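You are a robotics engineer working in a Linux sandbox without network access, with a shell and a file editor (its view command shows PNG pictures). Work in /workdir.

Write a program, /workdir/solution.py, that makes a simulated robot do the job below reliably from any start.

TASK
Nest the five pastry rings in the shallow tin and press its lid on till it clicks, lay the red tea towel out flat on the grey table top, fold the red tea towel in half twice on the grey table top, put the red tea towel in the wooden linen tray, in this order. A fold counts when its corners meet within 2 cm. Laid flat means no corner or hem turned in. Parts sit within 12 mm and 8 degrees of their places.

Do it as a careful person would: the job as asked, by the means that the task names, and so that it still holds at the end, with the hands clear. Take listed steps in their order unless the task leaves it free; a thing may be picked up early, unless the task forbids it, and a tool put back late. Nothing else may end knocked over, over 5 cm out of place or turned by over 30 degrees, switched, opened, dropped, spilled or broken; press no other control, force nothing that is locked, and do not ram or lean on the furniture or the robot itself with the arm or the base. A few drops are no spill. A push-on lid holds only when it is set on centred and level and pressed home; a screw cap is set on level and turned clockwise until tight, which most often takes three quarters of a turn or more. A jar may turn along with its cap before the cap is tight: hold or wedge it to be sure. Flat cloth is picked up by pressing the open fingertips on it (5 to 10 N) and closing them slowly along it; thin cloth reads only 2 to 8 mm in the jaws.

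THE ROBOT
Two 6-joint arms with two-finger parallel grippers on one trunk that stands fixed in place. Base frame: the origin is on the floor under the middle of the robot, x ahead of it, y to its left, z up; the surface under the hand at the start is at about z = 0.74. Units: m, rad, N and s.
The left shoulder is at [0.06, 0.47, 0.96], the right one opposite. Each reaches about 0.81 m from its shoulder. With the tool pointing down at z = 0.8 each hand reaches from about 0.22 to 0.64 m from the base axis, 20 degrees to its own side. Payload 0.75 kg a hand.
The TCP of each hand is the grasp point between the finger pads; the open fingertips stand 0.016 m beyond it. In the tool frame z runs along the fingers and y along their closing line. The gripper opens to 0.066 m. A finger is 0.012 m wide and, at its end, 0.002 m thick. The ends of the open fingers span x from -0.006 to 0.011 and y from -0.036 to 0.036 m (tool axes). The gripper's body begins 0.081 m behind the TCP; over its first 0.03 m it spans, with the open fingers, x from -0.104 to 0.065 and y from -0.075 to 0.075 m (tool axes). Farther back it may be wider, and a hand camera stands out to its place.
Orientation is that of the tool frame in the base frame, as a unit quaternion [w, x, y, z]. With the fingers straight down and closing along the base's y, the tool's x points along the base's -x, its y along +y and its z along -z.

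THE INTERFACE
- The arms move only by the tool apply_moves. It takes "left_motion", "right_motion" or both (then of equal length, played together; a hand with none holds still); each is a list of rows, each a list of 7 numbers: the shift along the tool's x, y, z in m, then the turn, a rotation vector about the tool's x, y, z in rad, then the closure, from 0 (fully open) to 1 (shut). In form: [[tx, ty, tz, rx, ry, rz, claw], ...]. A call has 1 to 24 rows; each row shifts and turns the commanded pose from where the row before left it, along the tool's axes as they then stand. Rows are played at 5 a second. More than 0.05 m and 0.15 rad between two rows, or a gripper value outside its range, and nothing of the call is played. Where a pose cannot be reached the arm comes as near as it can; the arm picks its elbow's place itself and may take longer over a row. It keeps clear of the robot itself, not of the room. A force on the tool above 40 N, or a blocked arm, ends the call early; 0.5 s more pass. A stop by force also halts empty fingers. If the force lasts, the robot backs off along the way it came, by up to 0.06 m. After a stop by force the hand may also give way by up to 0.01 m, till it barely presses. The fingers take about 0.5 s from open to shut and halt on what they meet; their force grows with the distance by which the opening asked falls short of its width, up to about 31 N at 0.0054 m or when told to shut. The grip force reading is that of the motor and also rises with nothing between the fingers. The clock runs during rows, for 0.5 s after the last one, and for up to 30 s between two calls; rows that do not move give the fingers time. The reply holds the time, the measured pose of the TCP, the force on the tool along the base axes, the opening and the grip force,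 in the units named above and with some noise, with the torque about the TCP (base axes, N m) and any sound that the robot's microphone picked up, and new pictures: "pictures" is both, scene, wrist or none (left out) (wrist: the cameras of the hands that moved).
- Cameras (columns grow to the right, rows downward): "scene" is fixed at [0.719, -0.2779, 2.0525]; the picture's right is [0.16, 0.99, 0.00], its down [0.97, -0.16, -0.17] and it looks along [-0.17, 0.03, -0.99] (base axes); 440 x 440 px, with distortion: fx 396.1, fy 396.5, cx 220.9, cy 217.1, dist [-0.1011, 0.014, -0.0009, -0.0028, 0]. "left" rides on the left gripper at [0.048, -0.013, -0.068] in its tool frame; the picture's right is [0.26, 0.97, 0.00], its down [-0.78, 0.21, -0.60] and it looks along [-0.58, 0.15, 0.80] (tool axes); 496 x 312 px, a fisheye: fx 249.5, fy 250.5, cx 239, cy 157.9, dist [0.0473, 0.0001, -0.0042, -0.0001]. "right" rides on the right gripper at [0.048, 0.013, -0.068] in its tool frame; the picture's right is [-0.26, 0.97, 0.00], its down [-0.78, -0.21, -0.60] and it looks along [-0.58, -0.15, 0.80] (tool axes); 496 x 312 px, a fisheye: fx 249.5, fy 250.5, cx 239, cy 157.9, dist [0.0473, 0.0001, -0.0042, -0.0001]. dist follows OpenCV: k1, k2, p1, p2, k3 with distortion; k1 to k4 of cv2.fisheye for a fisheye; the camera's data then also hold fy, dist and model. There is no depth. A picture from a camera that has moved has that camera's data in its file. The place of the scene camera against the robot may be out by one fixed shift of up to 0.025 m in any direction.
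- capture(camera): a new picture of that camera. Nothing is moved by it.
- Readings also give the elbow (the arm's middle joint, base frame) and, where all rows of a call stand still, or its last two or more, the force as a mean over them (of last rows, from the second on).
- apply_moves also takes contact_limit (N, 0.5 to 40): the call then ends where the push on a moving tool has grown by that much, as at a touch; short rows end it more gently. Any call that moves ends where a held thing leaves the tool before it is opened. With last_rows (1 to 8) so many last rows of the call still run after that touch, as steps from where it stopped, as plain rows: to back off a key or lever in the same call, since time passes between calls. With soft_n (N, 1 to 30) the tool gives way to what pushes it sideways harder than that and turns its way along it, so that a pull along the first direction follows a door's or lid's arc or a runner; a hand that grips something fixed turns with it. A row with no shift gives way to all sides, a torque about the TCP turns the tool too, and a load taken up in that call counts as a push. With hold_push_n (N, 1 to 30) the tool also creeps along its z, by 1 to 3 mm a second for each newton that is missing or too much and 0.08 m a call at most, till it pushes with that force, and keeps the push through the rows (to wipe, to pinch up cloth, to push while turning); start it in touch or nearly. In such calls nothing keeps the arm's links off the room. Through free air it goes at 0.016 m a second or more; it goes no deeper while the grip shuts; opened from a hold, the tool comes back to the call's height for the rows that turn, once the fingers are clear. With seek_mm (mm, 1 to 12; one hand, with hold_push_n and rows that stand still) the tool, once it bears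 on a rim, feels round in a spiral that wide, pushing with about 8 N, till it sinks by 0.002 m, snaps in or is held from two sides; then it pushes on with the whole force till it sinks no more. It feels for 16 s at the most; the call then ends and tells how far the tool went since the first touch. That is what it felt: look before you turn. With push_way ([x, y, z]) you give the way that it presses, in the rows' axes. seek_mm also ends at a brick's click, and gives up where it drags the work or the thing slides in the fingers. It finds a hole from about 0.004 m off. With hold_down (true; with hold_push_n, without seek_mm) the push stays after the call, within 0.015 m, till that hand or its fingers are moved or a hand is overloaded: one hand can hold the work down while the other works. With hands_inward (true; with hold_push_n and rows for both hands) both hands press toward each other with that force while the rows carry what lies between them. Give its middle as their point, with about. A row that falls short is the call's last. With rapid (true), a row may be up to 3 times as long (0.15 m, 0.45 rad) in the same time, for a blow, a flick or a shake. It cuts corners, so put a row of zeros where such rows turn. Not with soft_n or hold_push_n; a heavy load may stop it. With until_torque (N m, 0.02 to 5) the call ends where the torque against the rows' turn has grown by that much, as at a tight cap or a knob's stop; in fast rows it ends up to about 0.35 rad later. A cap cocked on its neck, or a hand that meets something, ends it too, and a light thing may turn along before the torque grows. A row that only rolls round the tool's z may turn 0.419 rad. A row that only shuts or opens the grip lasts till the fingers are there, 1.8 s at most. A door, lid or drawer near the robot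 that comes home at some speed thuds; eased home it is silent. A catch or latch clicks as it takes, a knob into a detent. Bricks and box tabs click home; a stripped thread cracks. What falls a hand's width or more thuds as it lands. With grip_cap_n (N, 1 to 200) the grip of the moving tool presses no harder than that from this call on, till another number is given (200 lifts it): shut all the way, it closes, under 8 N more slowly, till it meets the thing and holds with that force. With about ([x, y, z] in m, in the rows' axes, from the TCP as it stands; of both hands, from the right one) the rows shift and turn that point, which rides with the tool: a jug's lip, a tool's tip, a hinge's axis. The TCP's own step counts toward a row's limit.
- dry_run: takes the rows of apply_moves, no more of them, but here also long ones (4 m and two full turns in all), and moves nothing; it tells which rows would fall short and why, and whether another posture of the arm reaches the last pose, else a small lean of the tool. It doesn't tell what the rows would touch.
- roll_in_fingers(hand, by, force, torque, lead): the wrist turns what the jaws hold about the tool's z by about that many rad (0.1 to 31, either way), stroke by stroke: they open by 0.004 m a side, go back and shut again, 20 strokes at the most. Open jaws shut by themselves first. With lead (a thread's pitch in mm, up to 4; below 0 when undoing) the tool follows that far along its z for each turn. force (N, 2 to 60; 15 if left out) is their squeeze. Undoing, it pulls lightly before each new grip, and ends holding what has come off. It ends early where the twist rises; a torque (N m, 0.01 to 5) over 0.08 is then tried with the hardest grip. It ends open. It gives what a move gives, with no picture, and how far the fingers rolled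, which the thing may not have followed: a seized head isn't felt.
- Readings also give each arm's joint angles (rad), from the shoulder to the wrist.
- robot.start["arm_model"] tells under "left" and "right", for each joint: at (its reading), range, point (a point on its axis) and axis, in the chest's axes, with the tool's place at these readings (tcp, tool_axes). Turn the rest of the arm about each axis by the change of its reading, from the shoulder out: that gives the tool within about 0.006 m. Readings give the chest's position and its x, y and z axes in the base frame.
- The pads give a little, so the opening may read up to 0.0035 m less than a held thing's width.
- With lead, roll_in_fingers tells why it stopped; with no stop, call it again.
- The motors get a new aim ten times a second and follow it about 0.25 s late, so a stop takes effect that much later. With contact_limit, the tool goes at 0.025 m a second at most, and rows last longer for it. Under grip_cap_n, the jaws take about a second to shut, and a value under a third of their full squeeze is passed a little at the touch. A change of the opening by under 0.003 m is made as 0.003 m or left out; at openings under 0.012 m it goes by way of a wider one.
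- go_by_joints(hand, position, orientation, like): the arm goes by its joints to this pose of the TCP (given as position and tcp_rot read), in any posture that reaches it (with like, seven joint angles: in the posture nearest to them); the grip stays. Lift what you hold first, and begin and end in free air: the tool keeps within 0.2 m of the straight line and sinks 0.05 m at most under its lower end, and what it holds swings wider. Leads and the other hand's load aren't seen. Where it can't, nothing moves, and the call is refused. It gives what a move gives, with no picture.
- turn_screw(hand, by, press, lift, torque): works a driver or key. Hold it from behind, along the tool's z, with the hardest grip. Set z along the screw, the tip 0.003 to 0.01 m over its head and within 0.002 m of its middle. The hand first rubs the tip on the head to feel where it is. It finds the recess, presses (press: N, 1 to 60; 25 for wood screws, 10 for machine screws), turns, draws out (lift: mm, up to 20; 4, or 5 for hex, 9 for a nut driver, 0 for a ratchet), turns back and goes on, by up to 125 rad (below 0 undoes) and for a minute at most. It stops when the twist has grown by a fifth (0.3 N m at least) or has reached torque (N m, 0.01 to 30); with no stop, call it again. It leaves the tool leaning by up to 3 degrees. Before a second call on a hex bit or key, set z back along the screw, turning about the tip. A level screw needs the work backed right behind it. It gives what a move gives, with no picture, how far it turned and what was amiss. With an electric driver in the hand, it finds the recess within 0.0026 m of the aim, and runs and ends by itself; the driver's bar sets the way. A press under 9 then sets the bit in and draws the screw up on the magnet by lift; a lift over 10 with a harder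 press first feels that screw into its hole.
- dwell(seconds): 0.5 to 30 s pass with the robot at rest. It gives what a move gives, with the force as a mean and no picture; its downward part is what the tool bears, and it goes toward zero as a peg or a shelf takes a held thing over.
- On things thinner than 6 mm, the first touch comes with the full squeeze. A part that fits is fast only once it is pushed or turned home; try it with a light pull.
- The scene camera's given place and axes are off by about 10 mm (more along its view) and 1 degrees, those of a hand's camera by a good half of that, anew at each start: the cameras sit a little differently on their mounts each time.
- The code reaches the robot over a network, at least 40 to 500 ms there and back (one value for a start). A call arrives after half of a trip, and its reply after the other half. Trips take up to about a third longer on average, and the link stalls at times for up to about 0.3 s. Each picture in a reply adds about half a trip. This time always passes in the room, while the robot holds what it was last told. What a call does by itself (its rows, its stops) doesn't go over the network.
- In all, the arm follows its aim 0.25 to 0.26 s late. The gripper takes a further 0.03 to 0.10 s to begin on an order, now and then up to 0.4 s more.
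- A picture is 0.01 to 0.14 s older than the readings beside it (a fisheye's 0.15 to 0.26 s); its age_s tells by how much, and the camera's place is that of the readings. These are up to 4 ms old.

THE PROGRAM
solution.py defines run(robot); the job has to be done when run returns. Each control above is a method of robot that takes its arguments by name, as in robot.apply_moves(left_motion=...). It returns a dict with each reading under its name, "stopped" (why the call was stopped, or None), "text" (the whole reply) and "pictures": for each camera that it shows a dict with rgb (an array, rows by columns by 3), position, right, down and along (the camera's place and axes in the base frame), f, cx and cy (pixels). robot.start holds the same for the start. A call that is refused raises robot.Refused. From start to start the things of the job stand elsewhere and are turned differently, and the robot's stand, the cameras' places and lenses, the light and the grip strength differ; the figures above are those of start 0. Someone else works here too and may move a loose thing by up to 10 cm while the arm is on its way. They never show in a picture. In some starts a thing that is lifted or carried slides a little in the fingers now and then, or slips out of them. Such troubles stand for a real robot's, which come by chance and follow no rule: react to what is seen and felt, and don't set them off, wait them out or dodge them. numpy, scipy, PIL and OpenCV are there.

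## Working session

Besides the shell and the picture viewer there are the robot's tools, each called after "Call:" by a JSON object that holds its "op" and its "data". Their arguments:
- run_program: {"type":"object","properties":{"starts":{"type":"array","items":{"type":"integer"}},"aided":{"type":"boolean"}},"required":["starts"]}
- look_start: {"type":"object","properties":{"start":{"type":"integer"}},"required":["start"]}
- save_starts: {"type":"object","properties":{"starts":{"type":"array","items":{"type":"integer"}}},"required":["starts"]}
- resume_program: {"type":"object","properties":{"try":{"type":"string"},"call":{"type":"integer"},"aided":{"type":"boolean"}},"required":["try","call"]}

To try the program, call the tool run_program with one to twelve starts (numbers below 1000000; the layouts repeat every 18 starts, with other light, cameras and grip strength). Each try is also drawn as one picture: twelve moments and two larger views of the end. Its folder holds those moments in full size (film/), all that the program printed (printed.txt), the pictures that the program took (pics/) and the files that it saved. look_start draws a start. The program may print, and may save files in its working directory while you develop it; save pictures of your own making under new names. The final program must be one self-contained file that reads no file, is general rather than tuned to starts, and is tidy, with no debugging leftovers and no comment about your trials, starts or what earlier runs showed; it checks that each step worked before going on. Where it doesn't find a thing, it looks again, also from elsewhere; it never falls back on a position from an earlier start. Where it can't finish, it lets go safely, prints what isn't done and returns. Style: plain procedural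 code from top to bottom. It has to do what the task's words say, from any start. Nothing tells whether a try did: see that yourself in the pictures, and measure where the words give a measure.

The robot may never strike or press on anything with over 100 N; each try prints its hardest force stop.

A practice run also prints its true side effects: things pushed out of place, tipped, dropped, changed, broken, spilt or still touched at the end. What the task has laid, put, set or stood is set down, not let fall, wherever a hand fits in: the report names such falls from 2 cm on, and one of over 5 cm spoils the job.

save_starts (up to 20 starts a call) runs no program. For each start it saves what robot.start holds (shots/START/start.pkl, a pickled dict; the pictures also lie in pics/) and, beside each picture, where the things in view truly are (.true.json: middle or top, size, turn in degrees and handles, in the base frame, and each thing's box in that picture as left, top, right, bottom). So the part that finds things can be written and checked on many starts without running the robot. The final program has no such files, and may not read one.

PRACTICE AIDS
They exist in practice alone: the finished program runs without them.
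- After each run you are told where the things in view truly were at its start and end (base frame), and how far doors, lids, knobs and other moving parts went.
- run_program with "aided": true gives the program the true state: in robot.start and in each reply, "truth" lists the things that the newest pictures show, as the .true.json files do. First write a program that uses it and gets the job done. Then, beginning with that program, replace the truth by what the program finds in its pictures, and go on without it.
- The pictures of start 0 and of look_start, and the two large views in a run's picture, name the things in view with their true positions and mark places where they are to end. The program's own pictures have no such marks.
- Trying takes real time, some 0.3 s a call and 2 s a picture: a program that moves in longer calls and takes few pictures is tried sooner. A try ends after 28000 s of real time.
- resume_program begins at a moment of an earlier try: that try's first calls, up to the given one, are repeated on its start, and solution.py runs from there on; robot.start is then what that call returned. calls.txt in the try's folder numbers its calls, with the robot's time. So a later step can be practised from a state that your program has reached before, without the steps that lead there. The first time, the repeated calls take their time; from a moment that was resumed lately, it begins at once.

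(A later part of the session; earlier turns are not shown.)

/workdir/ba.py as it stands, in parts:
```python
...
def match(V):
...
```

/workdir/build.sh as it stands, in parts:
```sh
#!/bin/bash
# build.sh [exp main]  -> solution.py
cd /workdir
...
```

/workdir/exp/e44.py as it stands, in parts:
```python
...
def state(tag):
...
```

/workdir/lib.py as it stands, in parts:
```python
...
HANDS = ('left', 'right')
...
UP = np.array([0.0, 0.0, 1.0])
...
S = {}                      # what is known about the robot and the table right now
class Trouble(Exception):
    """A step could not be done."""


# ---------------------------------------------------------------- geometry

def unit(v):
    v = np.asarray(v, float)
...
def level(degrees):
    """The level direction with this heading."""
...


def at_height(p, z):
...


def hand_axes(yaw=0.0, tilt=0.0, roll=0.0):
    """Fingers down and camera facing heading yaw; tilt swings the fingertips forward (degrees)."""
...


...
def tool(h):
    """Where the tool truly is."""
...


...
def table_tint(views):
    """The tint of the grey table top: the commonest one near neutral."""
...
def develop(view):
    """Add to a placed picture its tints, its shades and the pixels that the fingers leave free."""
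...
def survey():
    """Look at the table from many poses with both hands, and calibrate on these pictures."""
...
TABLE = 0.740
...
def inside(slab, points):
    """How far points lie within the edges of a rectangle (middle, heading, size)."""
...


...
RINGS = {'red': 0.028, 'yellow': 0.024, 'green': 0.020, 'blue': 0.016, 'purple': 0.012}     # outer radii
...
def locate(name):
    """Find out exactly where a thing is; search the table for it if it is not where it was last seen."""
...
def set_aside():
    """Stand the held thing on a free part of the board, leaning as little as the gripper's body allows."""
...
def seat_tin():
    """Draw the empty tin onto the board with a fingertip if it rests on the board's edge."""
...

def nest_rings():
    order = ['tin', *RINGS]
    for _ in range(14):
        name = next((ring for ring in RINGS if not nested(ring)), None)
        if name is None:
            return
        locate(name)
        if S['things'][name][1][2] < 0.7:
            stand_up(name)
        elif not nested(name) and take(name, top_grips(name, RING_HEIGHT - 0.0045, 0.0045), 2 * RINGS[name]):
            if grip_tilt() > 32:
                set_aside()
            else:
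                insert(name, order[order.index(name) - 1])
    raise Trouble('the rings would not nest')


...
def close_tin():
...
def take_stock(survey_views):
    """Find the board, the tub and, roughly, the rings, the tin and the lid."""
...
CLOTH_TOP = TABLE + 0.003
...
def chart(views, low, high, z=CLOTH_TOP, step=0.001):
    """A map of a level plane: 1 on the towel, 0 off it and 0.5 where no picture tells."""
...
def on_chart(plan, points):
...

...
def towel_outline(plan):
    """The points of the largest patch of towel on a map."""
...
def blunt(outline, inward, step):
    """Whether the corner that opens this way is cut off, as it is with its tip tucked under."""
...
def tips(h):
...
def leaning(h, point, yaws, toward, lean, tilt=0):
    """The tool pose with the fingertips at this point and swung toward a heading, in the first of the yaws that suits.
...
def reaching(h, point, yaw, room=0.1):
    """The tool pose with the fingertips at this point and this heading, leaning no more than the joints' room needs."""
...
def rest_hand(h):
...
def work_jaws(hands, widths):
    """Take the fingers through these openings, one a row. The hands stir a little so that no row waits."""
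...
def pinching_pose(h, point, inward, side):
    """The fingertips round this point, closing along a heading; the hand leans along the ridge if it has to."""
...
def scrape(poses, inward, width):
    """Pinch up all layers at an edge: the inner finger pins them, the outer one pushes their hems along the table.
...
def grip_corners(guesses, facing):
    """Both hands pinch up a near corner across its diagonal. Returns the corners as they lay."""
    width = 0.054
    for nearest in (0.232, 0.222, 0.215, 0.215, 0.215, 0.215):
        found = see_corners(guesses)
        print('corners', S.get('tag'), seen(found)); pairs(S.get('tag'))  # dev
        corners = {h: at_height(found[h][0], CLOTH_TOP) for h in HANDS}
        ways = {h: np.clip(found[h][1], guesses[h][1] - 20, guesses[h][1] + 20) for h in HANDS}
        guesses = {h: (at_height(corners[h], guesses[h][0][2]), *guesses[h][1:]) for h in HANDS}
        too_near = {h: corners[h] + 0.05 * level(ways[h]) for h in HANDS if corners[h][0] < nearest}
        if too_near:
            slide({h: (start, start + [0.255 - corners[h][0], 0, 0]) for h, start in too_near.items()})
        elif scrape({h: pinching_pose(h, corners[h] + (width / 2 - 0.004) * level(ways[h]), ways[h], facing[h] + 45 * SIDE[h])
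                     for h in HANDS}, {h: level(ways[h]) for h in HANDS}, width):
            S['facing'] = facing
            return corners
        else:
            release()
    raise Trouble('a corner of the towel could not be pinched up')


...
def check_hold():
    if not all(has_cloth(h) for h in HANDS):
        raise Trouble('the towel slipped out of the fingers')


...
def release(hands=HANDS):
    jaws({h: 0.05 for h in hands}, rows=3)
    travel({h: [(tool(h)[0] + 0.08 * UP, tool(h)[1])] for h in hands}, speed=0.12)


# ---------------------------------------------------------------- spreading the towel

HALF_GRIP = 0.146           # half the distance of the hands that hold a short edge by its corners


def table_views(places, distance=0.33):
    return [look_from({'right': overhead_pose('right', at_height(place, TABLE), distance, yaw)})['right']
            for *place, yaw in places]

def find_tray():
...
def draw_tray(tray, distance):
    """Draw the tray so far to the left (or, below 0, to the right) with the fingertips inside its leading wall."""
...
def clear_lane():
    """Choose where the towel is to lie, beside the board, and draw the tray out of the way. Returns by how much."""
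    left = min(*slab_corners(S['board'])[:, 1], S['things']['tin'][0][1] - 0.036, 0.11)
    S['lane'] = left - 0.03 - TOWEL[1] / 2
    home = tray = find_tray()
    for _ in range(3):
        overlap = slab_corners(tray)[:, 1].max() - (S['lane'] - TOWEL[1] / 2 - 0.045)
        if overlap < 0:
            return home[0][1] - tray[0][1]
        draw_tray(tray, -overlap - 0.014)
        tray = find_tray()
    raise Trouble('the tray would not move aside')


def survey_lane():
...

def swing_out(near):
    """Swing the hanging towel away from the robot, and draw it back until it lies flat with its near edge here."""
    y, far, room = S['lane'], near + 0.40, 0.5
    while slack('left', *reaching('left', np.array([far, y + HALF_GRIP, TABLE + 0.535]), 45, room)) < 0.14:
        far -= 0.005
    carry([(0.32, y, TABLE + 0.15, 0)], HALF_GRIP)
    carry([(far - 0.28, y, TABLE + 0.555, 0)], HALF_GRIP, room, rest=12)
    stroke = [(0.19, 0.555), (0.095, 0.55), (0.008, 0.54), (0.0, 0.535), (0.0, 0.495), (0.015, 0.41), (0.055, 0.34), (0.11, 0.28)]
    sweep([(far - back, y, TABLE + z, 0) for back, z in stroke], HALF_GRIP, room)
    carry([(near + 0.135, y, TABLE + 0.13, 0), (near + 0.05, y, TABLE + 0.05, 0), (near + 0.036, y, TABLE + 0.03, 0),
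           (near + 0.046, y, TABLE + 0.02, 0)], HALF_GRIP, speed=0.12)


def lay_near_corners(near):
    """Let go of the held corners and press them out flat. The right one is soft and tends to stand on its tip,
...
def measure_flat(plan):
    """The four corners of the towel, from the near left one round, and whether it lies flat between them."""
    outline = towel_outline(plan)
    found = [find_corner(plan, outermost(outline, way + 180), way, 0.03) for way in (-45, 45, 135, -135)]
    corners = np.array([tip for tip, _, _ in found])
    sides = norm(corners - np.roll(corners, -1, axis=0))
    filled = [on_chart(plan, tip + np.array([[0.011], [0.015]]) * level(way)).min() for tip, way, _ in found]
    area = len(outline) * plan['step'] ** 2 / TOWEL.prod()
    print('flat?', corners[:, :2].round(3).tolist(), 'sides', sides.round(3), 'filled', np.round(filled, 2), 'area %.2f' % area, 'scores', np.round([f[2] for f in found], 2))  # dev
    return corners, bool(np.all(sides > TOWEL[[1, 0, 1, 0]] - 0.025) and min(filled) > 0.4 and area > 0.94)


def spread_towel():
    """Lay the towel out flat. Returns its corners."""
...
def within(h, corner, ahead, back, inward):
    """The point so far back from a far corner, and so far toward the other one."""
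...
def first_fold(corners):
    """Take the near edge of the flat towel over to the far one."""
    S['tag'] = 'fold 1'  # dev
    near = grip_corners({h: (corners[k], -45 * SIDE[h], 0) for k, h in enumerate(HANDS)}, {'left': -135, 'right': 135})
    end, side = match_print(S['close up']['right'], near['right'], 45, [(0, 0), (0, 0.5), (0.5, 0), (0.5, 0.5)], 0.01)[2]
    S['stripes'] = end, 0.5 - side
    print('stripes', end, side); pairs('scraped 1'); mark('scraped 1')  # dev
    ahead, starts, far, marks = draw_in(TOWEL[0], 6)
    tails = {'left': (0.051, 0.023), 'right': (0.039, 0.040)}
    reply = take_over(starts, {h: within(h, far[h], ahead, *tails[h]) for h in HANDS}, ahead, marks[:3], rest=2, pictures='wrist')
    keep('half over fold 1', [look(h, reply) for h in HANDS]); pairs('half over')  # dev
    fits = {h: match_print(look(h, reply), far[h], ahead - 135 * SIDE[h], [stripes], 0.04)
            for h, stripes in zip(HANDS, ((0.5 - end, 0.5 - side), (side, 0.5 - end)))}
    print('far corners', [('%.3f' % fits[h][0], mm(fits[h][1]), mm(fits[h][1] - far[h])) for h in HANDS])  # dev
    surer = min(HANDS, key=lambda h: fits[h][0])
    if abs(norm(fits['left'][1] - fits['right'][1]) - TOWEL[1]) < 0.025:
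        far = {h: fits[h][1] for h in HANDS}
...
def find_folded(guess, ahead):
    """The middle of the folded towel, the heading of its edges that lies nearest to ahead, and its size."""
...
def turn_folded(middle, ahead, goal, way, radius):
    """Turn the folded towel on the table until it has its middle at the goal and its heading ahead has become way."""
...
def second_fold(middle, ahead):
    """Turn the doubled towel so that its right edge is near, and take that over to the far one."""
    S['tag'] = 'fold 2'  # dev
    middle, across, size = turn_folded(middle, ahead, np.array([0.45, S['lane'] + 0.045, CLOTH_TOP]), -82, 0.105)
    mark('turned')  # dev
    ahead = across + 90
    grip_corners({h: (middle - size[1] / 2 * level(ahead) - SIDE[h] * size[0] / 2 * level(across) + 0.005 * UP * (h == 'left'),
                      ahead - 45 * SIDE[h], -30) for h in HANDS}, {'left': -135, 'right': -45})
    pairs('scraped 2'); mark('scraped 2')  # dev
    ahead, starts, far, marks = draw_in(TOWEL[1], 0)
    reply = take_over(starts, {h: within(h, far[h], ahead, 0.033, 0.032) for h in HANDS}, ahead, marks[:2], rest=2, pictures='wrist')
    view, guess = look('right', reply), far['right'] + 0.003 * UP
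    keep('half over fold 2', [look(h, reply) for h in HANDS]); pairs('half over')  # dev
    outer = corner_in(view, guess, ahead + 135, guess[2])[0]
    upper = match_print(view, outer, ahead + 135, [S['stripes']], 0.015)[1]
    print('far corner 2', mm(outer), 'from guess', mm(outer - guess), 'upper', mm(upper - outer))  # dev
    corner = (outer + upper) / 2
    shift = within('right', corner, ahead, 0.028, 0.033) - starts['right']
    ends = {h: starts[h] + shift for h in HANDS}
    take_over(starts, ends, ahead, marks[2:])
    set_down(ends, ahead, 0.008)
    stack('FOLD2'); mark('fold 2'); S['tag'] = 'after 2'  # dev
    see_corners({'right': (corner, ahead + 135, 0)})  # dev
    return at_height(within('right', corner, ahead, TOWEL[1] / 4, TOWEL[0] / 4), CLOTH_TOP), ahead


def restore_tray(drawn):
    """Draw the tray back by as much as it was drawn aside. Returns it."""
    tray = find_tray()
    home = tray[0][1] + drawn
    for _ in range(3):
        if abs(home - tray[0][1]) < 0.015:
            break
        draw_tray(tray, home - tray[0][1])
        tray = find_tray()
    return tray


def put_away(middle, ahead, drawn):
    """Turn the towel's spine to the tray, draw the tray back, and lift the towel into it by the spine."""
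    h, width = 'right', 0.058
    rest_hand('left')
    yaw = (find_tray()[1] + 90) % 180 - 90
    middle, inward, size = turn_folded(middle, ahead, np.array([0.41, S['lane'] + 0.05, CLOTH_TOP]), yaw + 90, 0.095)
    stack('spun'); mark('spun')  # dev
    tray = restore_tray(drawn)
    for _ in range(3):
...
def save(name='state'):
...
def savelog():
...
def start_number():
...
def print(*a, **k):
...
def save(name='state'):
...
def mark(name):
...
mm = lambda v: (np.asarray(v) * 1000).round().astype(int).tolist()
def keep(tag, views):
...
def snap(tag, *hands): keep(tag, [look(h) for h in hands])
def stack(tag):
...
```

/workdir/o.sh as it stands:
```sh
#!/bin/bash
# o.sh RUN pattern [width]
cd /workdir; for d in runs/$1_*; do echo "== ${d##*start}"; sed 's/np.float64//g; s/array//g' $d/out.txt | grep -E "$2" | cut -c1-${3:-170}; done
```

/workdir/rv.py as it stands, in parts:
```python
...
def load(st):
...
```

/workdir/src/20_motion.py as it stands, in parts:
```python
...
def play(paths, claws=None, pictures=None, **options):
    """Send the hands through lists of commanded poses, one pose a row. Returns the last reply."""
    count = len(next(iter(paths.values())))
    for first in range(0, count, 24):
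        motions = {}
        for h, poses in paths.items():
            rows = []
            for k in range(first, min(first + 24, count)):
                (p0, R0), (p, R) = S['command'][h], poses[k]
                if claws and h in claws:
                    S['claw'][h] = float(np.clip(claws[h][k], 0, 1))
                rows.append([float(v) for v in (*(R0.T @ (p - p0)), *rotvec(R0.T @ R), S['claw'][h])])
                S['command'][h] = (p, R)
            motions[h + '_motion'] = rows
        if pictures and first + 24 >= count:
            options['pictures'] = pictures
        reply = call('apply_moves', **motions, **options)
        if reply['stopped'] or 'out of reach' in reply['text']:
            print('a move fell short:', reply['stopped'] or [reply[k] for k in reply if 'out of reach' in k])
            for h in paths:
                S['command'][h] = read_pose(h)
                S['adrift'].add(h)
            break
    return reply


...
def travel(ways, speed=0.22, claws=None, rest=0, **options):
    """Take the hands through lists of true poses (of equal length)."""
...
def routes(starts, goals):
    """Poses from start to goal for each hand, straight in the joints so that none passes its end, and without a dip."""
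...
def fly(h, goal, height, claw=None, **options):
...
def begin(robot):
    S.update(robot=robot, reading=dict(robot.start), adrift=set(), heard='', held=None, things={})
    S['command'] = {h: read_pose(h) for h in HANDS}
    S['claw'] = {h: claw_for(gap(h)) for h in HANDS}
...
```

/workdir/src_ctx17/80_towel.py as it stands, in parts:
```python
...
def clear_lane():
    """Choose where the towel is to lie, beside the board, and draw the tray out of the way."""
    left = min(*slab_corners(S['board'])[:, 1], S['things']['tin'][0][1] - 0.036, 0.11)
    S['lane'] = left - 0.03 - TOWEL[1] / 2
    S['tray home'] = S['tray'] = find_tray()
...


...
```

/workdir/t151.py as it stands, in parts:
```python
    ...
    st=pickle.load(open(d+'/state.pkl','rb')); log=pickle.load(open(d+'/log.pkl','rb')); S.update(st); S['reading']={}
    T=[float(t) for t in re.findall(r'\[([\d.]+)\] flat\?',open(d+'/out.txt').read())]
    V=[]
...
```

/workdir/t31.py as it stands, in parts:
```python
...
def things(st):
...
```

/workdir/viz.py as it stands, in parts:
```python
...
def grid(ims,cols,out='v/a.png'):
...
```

View /workdir/v/a.png

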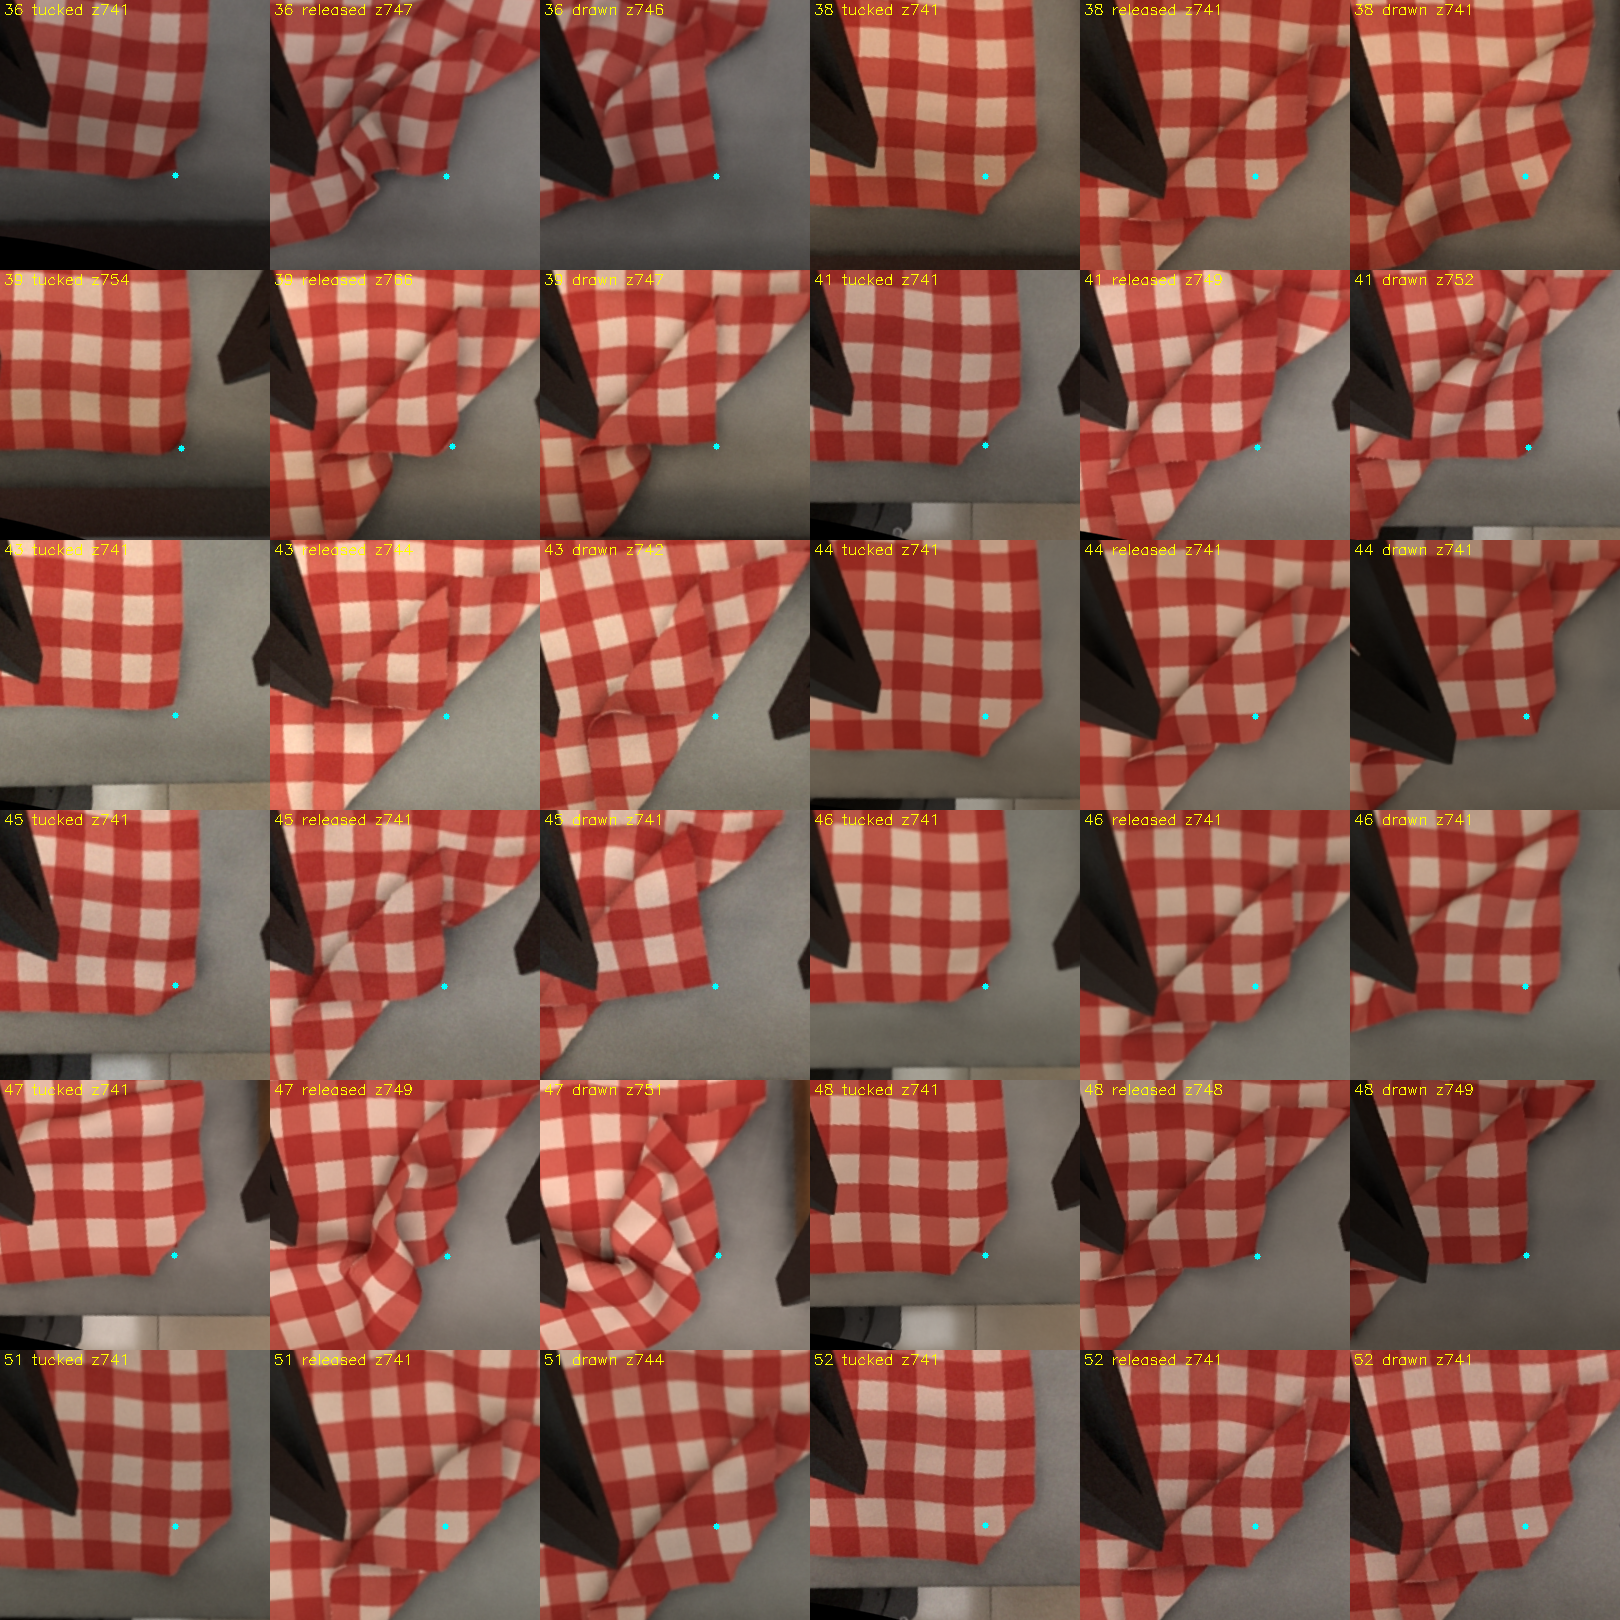

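```bash
cd /workdir && python3 - <<'E'
import glob,pickle
from lib import *
for d in sorted(glob.glob('runs/126_start*')):
    st=pickle.load(open(d+'/state.pkl','rb'))
    M=np.array([level(45),level(135),UP])
    print(d[-2:],[(tag,mm(M@(c[1]-tp['right']))) for tag,t,c,tp in st['pairs'] if tag in('pinched','lifted','trailed')])
E
```

```text
36 [('pinched', [-46, -6, -30]), ('lifted', [-10, 1, -53]), ('trailed', [-51, -9, -2])]
38 [('pinched', [-15, 0, -32]), ('lifted', [1, 3, -49]), ('trailed', [-27, -1, -8])]
39 [('pinched', [-36, -6, -23]), ('lifted', [-30, -3, -35]), ('trailed', [-32, -4, 21])]
41 [('pinched', [-42, 3, -18]), ('lifted', [-15, 2, -49]), ('trailed', [-51, 5, 7])]
43 [('pinched', [-40, 2, -31]), ('lifted', [-31, 2, -37]), ('trailed', [-51, 1, -8])]
44 [('pinched', [-24, 9, -29]), ('lifted', [8, 3, -45]), ('trailed', [-34, 4, -7])]
45 [('pinched', [-52, -2, -27]), ('lifted', [-14, 1, -55]), ('trailed', [-47, -7, 1])]
46 [('pinched', [-44, -10, -28]), ('lifted', [0, -7, -53]), ('trailed', [-28, -8, -8])]
47 [('pinched', [-46, -7, -21]), ('lifted', [-19, -1, -49]), ('trailed', [-53, -8, -1])]
48 [('pinched', [-48, -3, -23]), ('lifted', [-12, -3, -51]), ('trailed', [-55, -3, 1])]
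51 [('pinched', [-19, 5, -28]), ('lifted', [11, 6, -45]), ('trailed', [-27, 2, -6])]
52 [('pinched', [-14, 1, -21]), ('lifted', [7, -4, -43]), ('trailed', [-26, -1, -6])]
```

```bash
cd /workdir && python3 - <<'E'
import glob,pickle
from lib import *
for d in sorted(glob.glob('runs/12[45]_start*')):
    st=pickle.load(open(d+'/state.pkl','rb')); P=st.get('pairs',[])
    i=[k for k,p in enumerate(P) if p[0]=='scraped 2']
    if not i: continue
    i=i[-1]; s=''
    for tag,t,c,tp in P[i-1:i+2]:
        s+=' %s B%s C%s'%(tag[:4],*(str(mm(c[k]-tp['right'])).replace(' ','') if tag!='fold 2' else str(mm(c[k]-c[2])).replace(' ','') for k in (1,2)))
    import re
    print(d[5:],s,re.findall(r'scraped (\[.*)',open(d+'/out.txt').read())[-2][:70])
E
python3 pc.py 4 0.07 'fold 2:r:C,fold 2:l:C' 125_start43 125_start44 125_start46 125_start48 >/dev/null; python3 - <<'E'
import glob,pickle
from lib import *
from viz import *
ims=[]
for n in (43,44,46,48):
    d='runs/125_start%d'%n
    st=pickle.load(open(d+'/state.pkl','rb')); P=st['pics']
    for h in ('right',):
        v=[p for p in P if p['tag']=='fold 2' and p['hand']==h][-1]; ims.append(np.ascontiguousarray(v['rgb'][::-1,::-1,::-1]))
        v=[p for p in P if p['tag']=='half over fold 2' and p['hand']==h][-1]; ims.append(np.ascontiguousarray(v['rgb'][::-1,::-1,::-1]))
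        v=[p for p in P if p['tag']=='half over fold 2' and p['hand']=='left'][-1]; ims.append(np.ascontiguousarray(v['rgb'][::-1,::-1,::-1]))
grid(ims,3)
E
```

```text
124_start36  fold B[2,5,13] C[0,0,0] scra B[-10,9,41] C[-1,-3,24] draw B[-9,7,42] C[-1,-2,25] [2, 2] [('left', 0.0025, 31.6), ('right', 0.0024, 31.8)]
124_start37  fold B[12,16,15] C[0,0,0] scra B[-4,9,29] C[-10,10,15] draw B[-5,9,29] C[-11,10,15] [1, 2] [('left', 0.0027, 33.2), ('right', 0.0027, 32.7)]
124_start38  fold B[6,6,6] C[0,0,0] scra B[-9,-3,33] C[-9,-3,24] draw B[-9,-3,33] C[-9,-2,24] [1, 1] [('left', 0.0021, 33.1), ('right', 0.0019, 33.1)]
124_start40  fold B[7,14,4] C[0,0,0] scra B[-11,4,24] C[-4,-3,28] draw B[-12,5,22] C[-5,-2,26] [1, 2] [('left', 0.0023, 33.1), ('right', 0.0027, 33.1)]
124_start41  fold B[17,18,19] C[0,0,0] scra B[-3,3,22] C[-8,4,25] draw B[-2,3,23] C[-7,3,25] [2, 2] [('left', 0.0025, 33.0), ('right', 0.0025, 33.1)]
124_start43  fold B[8,3,2] C[0,0,0] scra B[-5,-6,9] C[-7,-4,10] draw B[-4,-4,9] C[-6,-3,10] [2, 2] [('left', 0.0029, 32.7), ('right', 0.0026, 32.8)]
124_start44  fold B[12,4,11] C[0,0,0] scra B[-1,-3,28] C[-8,1,23] draw B[0,-3,26] C[-8,-1,21] [2, 2] [('left', 0.0026, 33.0), ('right', 0.0024, 32.7)]
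124_start45  fold B[22,12,13] C[0,0,0] scra B[9,-8,17] C[2,-6,25] draw B[8,-7,16] C[1,-5,25] [1, 1] [('left', 0.003, 32.8), ('right', 0.0024, 33.2)]
124_start46  fold B[7,8,18] C[0,0,0] scra B[-2,6,30] C[2,1,12] draw B[-3,6,31] C[2,1,13] [2, 2] [('left', 0.0041, 32.6), ('right', 0.0024, 32.6)]
124_start47  fold B[3,4,6] C[0,0,0] scra B[-11,2,38] C[0,-3,16] draw B[-12,1,38] C[-1,-3,15] [1, 1] [('left', 0.003, 32.7), ('right', 0.0025, 32.7)]
124_start48  fold B[7,13,10] C[0,0,0] scra B[-8,3,21] C[-5,-1,15] draw B[-9,3,20] C[-6,-1,15] [2, 2] [('left', 0.0038, 22.4), ('right', 0.0027, 22.3)]
124_start51  fold B[8,3,8] C[0,0,0] scra B[1,-1,32] C[3,-1,15] draw B[1,-1,32] C[4,-1,15] [1, 2] [('left', 0.0038, 31.0), ('right', 0.0026, 31.1)]
125_start38  fold B[18,-3,15] C[0,0,0] scra B[5,-9,32] C[-20,4,18] draw B[3,-10,31] C[-21,3,18] [2, 2] [('left', 0.0027, 23.8), ('right', 0.0024, 33.1)]
125_start39  fold B[11,6,11] C[0,0,0] scra B[-6,3,25] C[-8,1,25] draw B[-5,3,26] C[-7,1,26] [1, 1] [('left', 0.0022, 21.3), ('right', 0.0025, 21.2)]
125_start41  fold B[14,7,9] C[0,0,0] scra B[4,-6,33] C[-7,3,27] draw B[5,-6,33] C[-7,3,27] [1, 2] [('left', 0.003, 32.9), ('right', 0.0025, 24.7)]
125_start43  fold B[37,-17,0] C[0,0,0] scra B[-4,-5,0] C[-61,-26,-29] draw B[-5,-5,0] C[-123,61,-151] [1, 2] [('left', 0.0034, 33.0), ('right', 0.0023, 32.9)]
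125_start44  fold B[23,16,15] C[0,0,0] scra B[0,-3,22] C[-8,0,25] draw B[0,-2,22] C[-8,0,24] [2, 2] [('left', 0.0031, 32.9), ('right', 0.0025, 33.1)]
125_start45  fold B[13,2,13] C[0,0,0] scra B[7,-8,36] C[3,-8,24] draw B[7,-7,35] C[3,-7,22] [1, 2] [('left', 0.0024, 32.9), ('right', 0.0024, 33.1)]
125_start46  fold B[20,8,-2] C[0,0,0] scra B[9,-6,30] C[0,1,25] draw B[9,-5,30] C[0,1,25] [2, 2] [('left', 0.0026, 33.1), ('right', 0.0026, 33.2)]
125_start47  fold B[17,7,20] C[0,0,0] scra B[6,-4,36] C[-12,5,23] draw B[4,-5,34] C[-12,5,22] [2, 2] [('left', 0.0025, 32.8), ('right', 0.0025, 32.9)]
125_start48  fold B[12,-2,16] C[0,0,0] scra B[7,-11,35] C[1,-6,23] draw B[5,-10,35] C[0,-5,23] [1, 2] [('left', 0.0027, 21.6), ('right', 0.0027, 22.2)]
125_start51  fold B[17,12,4] C[0,0,0] scra B[7,-1,23] C[6,-2,23] draw B[7,-2,22] C[6,-3,22] [1, 1] [('left', 0.002, 31.1), ('right', 0.0023, 31.1)]
```

View /workdir/v/a.png

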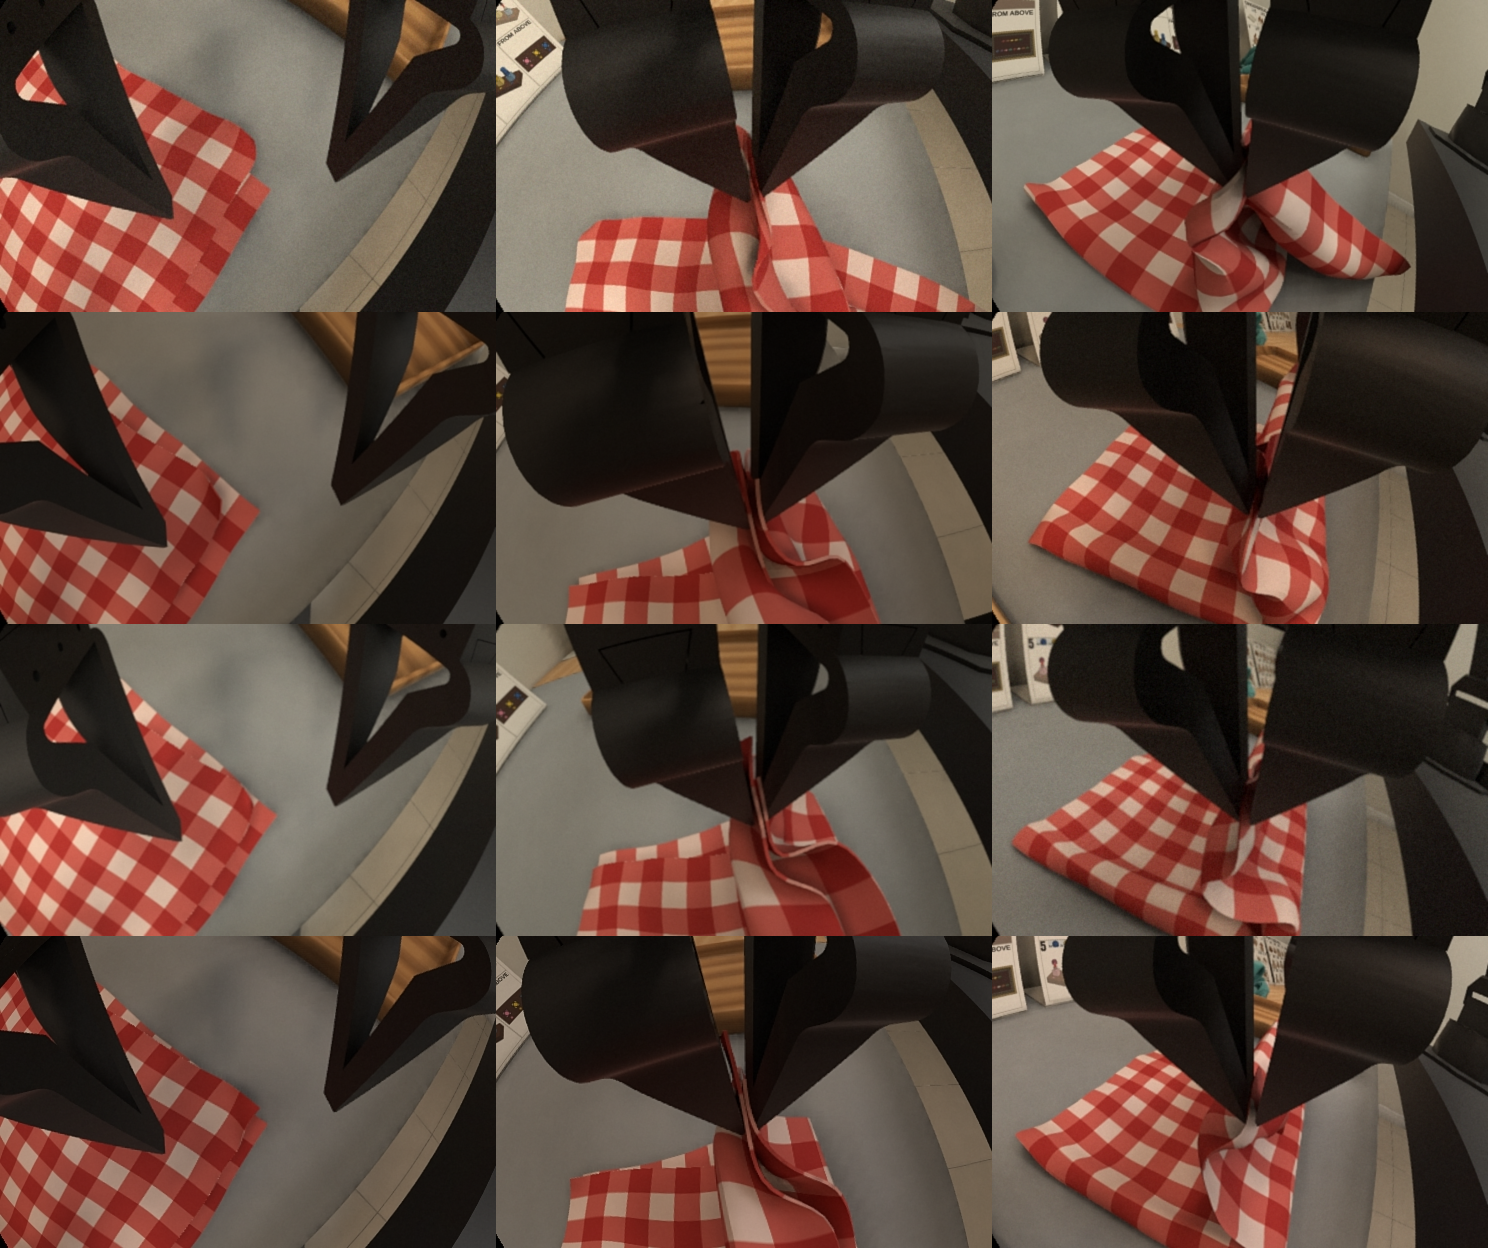

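```bash
cd /workdir && python3 - <<'E'
import re
def sub(f,a,b,n=1):
    s=open(f).read(); assert s.count(a)==n,(f,a,s.count(a)); open(f,'w').write(s.replace(a,b))
# mark the remaining development lines
sub('src/20_motion.py',"if 'out of reach' in k])\n","if 'out of reach' in k])  # dev\n")
s=open('src/60_nest.py').read().split('\n')
s=[l+'  # dev' if re.match(r'\s*(print\(|trace\(|for name, pose in S\[.things.\].items\(\): trace)',l) and not l.endswith('# dev') else l for l in s]
open('src/60_nest.py','w').write('\n'.join(s))
sub('src/60_nest.py','''def nest_rings():
    order = ['tin', *RINGS]
''','''def nest_rings():
    order = ['tin', *RINGS]
    locate('tin')
    seat_tin()
''')
sub('src/20_motion.py',"held=None, things={})","held=None, things={}, drawn=0.0)")
# lane and tray
sub('src/80_towel.py','''    """Choose where the towel is to lie, beside the board, and draw the tray out of the way. Returns by how much."""
''','''    """Choose where the towel is to lie, beside the board, and draw the tray out of the way."""
    rest_hand('left')
''')
sub('src/80_towel.py','''            return home[0][1] - tray[0][1]
        draw_tray(tray, -overlap - 0.014)
        tray = find_tray()
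''','''            return
        draw_tray(tray, -overlap - 0.014)
        tray = find_tray()
        S['drawn'] = home[0][1] - tray[0][1]
''')
sub('src/85_fold.py','''def restore_tray(drawn):
    """Draw the tray back by as much as it was drawn aside. Returns it."""
    tray = find_tray()
    home = tray[0][1] + drawn
    for _ in range(3):
        if abs(home - tray[0][1]) < 0.015:
            break
        draw_tray(tray, home - tray[0][1])
        tray = find_tray()
    return tray
''','''def restore_tray():
    """Draw the tray back by as much as it was drawn aside. Returns it."""
    tray = find_tray()
    home = tray[0][1] + S['drawn']
    for _ in range(3):
        if abs(S['drawn']) < 0.015:
            break
        draw_tray(tray, S['drawn'])
        tray = find_tray()
        S['drawn'] = home - tray[0][1]
    return tray
''')
sub('src/80_towel.py','''    filled = [on_chart(plan, tip + np.array([[0.011], [0.015]]) * level(way)).min() for tip, way, _ in found]
''','''    tucked = [blunt(outline, way, plan['step']) for way in (-45, 45, 135, -135)]
''')
sub('src/80_towel.py',"'filled', np.round(filled, 2),","'tucked', tucked,")
sub('src/80_towel.py',"and min(filled) > 0.4 and","and not any(tucked) and")
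sub('src/80_towel.py','''        swing_out(near)
        lay_near_corners(near)
        rest_hand('left')
''','''        try:
            swing_out(near)
            lay_near_corners(near)
        except Slip:
            put_cloth_down()
        rest_hand('left')
''')
sub('src/10_base.py','''    """A step could not be done."""
''','''    """A step could not be done."""


class Slip(Trouble):
    """The towel has left the fingers."""
''')
sub('src/70_cloth.py',"raise Trouble('the towel slipped out of the fingers')","raise Slip('the towel slipped out of the fingers')")
sub('src/70_cloth.py','''    travel({h: [(tool(h)[0] + 0.08 * UP, tool(h)[1])] for h in hands}, speed=0.12)
''','''    travel({h: [(tool(h)[0] + 0.08 * UP, tool(h)[1])] for h in hands}, speed=0.12)


def put_cloth_down():
    """Lower whatever cloth the hands still hold to the table, toward the robot, and let it go."""
    for h in filter(has_cloth, HANDS):
        place = tips(h)
        low = np.array([max(0.27, place[0] - place[2] + TABLE), place[1], TABLE + 0.045])
        travel({h: routes({h: tool(h)}, {h: reaching(h, low, S['facing'][h])})[h]}, speed=0.15)
    release()
''')
sub('src/70_cloth.py','''        too_near = {h: corners[h] + 0.05 * level(ways[h]) for h in HANDS if corners[h][0] < nearest}
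        if too_near:
''','''        too_near = {h: corners[h] + 0.05 * level(ways[h]) for h in HANDS if corners[h][0] < nearest}
        if min(score for _, _, score in found.values()) < 0.45:
            continue
        if too_near:
''')
sub('src/85_fold.py',"tails = {'left': (0.051, 0.023), 'right': (0.039, 0.040)}","tails = {'left': (0.049, 0.0255), 'right': (0.045, 0.039)}")
sub('src/85_fold.py',"within('right', corner, ahead, 0.028, 0.033)","within('right', corner, ahead, 0.027, 0.029)")
s=open('src/85_fold.py').read()
i=s.index('def put_away')
s=s[:i]+'''def in_tray(tray):
    """Whether the towel lies within the tray's walls."""
    views = table_views([(tray[0][0], tray[0][1] + 0.04, 0), (tray[0][0] - 0.04, tray[0][1] + 0.1, 25)], 0.33)
    keep('tray', views[:1])  # dev
    outline = towel_outline(chart(views, tray[0] - 0.4, tray[0] + 0.4, TABLE + 0.015, 0.002))
    print('in tray by', mm(np.percentile(inside(tray, outline), [0, 1])))  # dev
    return np.percentile(inside(tray, outline), 1) > 0.0


def put_away(middle, ahead):
    """Turn the towel's spine to the tray, draw the tray back, and take the towel over its wall by the spine."""
    h, width = 'right', 0.058
    width = (0.042, 0.032)[S['variant']]  # dev
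    rest_hand('left')
    yaw = (find_tray()[1] + 90) % 180 - 90
    middle, inward, size = turn_folded(middle, ahead, np.array([0.41, S['lane'] + 0.05, CLOTH_TOP]), yaw + 90, 0.095)
    stack('spun'); mark('spun')  # dev
    tray = restore_tray()
    yaw = (tray[1] + 90) % 180 - 90
    end = tray[0] - 0.072 * level(yaw + 90)
    for _ in range(4):
        middle, inward, size = find_folded(middle, inward)
        if not scrape({h: pinching_pose(h, middle - (size[0] / 2 + 0.004 - width / 2) * level(inward), inward, -90)},
                      {h: level(inward)}, width):
            release([h])
            width = 0.058  # dev
            continue
        stack('gripped'); mark('gripped'); snap('gripped', h)  # dev
        start = tips(h)
        length = (start - end) @ level(yaw + 90)
        marks = [(min(0.3, length - 0.02), 0.035, 0), (min(0.24, length - 0.04), 0.07, 15), (0.165, 0.07, 25),
                 (0.12, 0.04, 25), (0.07, 0.03, 20), (0, 0.022, 5)]
        print('variant', S['variant'], 'length', length)  # dev
        travel({h: [leaning(h, at_height(end + short / length * (start - end), TABLE + z), [yaw], yaw - 90, lean)
                    for short, z, lean in marks if short < length or not short]}, speed=0.1)
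        stack('laid')  # dev
        work_jaws([h], [0.05] * 4)
        travel({h: [(tool(h)[0] + 0.08 * UP, tool(h)[1])]}, speed=0.1)
        stack('TRAY'); mark('in tray')  # dev
        if in_tray(tray):
            return
        middle = (middle + tray[0] * [1, 1, 0] + CLOTH_TOP * UP) / 2
    raise Trouble('the folded towel would not go into the tray')
'''
open('src/85_fold.py','w').write(s)
open('src/90_run.py','w').write('''

# ---------------------------------------------------------------- the job

def look_around():
    """Calibrate the arms on pictures of the table, and find the things on the board."""
    views = survey()
    S['views'] = views  # dev
    S['grey'] = {h: table_tint([view for view in views if view['hand'] == h]) for h in HANDS}
    cache_calibration()  # dev
    fly('right', (np.array([0.3, -0.35, 1.0]), hand_axes(20)), 1.0, claw=0)
    take_stock([develop(view) for view in views])


def leave_safely():
    """Put down what the hands hold and draw the tray back."""
    if S['held']:
        set_aside()
    elif any(map(has_cloth, HANDS)):
        put_cloth_down()
    if abs(S['drawn']) > 0.03:
        rest_hand('left')
        restore_tray()


def run(robot):
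    begin(robot)
    to_do = ['nest the rings', 'press the lid on', 'lay the towel flat', 'fold it twice', 'put it in the tray']
    try:
        look_around()
        nest_rings()
        to_do.pop(0)
        close_tin()
        to_do.pop(0)
        mark('lid on')  # dev
        clear_lane()
        corners = spread_towel()
        to_do.pop(0)
        middle, ahead = first_fold(corners)
        middle, ahead = second_fold(middle, ahead)
        to_do.pop(0)
        put_away(middle, ahead)
        print('DONE')  # dev
    except (Trouble, robot.Refused) as trouble:
        print('Error', traceback.format_exc()[-600:])  # dev
        print(f'Stopped because {trouble}. Not done: {", ".join(to_do)}.')
        try:
            leave_safely()
        except (Trouble, robot.Refused) as trouble:
            print(f'Things could not be left tidy because {trouble}.')
    for h in HANDS:
        rest_hand(h)
''')
open('exp/full.py','w').write('''
def cache_calibration():
    pickle.dump({k: S[k] for k in ('errors', 'mount', 'fingers', 'views')}, open('cal.pkl', 'wb'))
_run = run
def run(robot):
    S['limit'] = 1150; S['variant'] = start_number() % 2; S['pics'] = []
    try:
        _run(robot)
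    except Exception:
        print('Error', traceback.format_exc()[-700:])
    save(); savelog()
''')
open('build.sh','w').write('''#!/bin/bash
# build.sh [exp main]  -> solution.py
cd /workdir
if [ -n "$1" ]; then cat src/*.py exp/dev.py "$@" > solution.py; else cat src/*.py | grep -v '# dev$' > solution.py; fi
cat $(ls src/[0-8]*.py) exp/dev.py > lib.py
python3 -m py_compile solution.py
''')
E
./build.sh && python3 -m pyflakes solution.py 2>/dev/null; grep -n -E "print|trace|keep|mark\(|pairs|stack\(" solution.py; wc solution.py; ./o.sh 125 'corners f' 170 | grep -o -E ", 0\.[0-9]+\)" | sort | head -8; ./o.sh 124 'corners f' 170 | grep -o -E ", 0\.[0-9]+\)" | sort | head -8
```

```text
42:    return v / np.maximum(np.linalg.norm(v, axis=-1, keepdims=True), 1e-12)
370:    return np.stack([np.sin(angle) * x / r, np.sin(angle) * y / r, np.cos(angle)], -1)
381:    return np.stack([view['f'] * scale * c[..., 0] + view['cx'], view['fy'] * scale * c[..., 1] + view['cy']], -1)
437:    return np.stack([x, y, np.full_like(x, z)], -1)
494:                      np.sqrt(codes / codes.sum(1, keepdims=True))))
519:    keep = np.bincount(pair)[pair] == 1
520:    keep &= np.bincount(point[keep], minlength=count)[point] >= 3
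521:    return (picture[keep], np.unique(point[keep], return_inverse=True)[1],
522:            np.concatenate([f[0] for f in found])[keep], np.concatenate([f[1] for f in found])[keep])
669:    """The ground that the blue tub covers, as points that the left hand has to keep clear of."""
1005:    """Look from two sides, near by, whether a thing is about here, and keep where it is if so."""
1371:CHECK = 0.039               # one red and one white stripe of its print
1431:def match_print(view, guess, inward, choices, radius):
1917:    """Lift the held edge toward the robot until nearly half of the towel hangs; the hands roll to keep its hem up.
1951:    end, side = match_print(S['close up']['right'], near['right'], 45, [(0, 0), (0, 0.5), (0.5, 0), (0.5, 0.5)], 0.01)[2]
1956:    fits = {h: match_print(look(h, reply), far[h], ahead - 135 * SIDE[h], [stripes], 0.04)
2004:    upper = match_print(view, outer, ahead + 135, [S['stripes']], 0.015)[1]
2100:        print(f'Stopped because {trouble}. Not done: {", ".join(to_do)}.')
2104:            print(f'Things could not be left tidy because {trouble}.')
 2106 13465 98622 solution.py
, 0.65)
, 0.69)
, 0.7)
, 0.7)
, 0.7)
, 0.71)
, 0.71)
, 0.72)
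, 0.75)
, 0.75)
, 0.75)
, 0.82)
, 0.84)
, 0.84)
, 0.9)
, 0.9)
```

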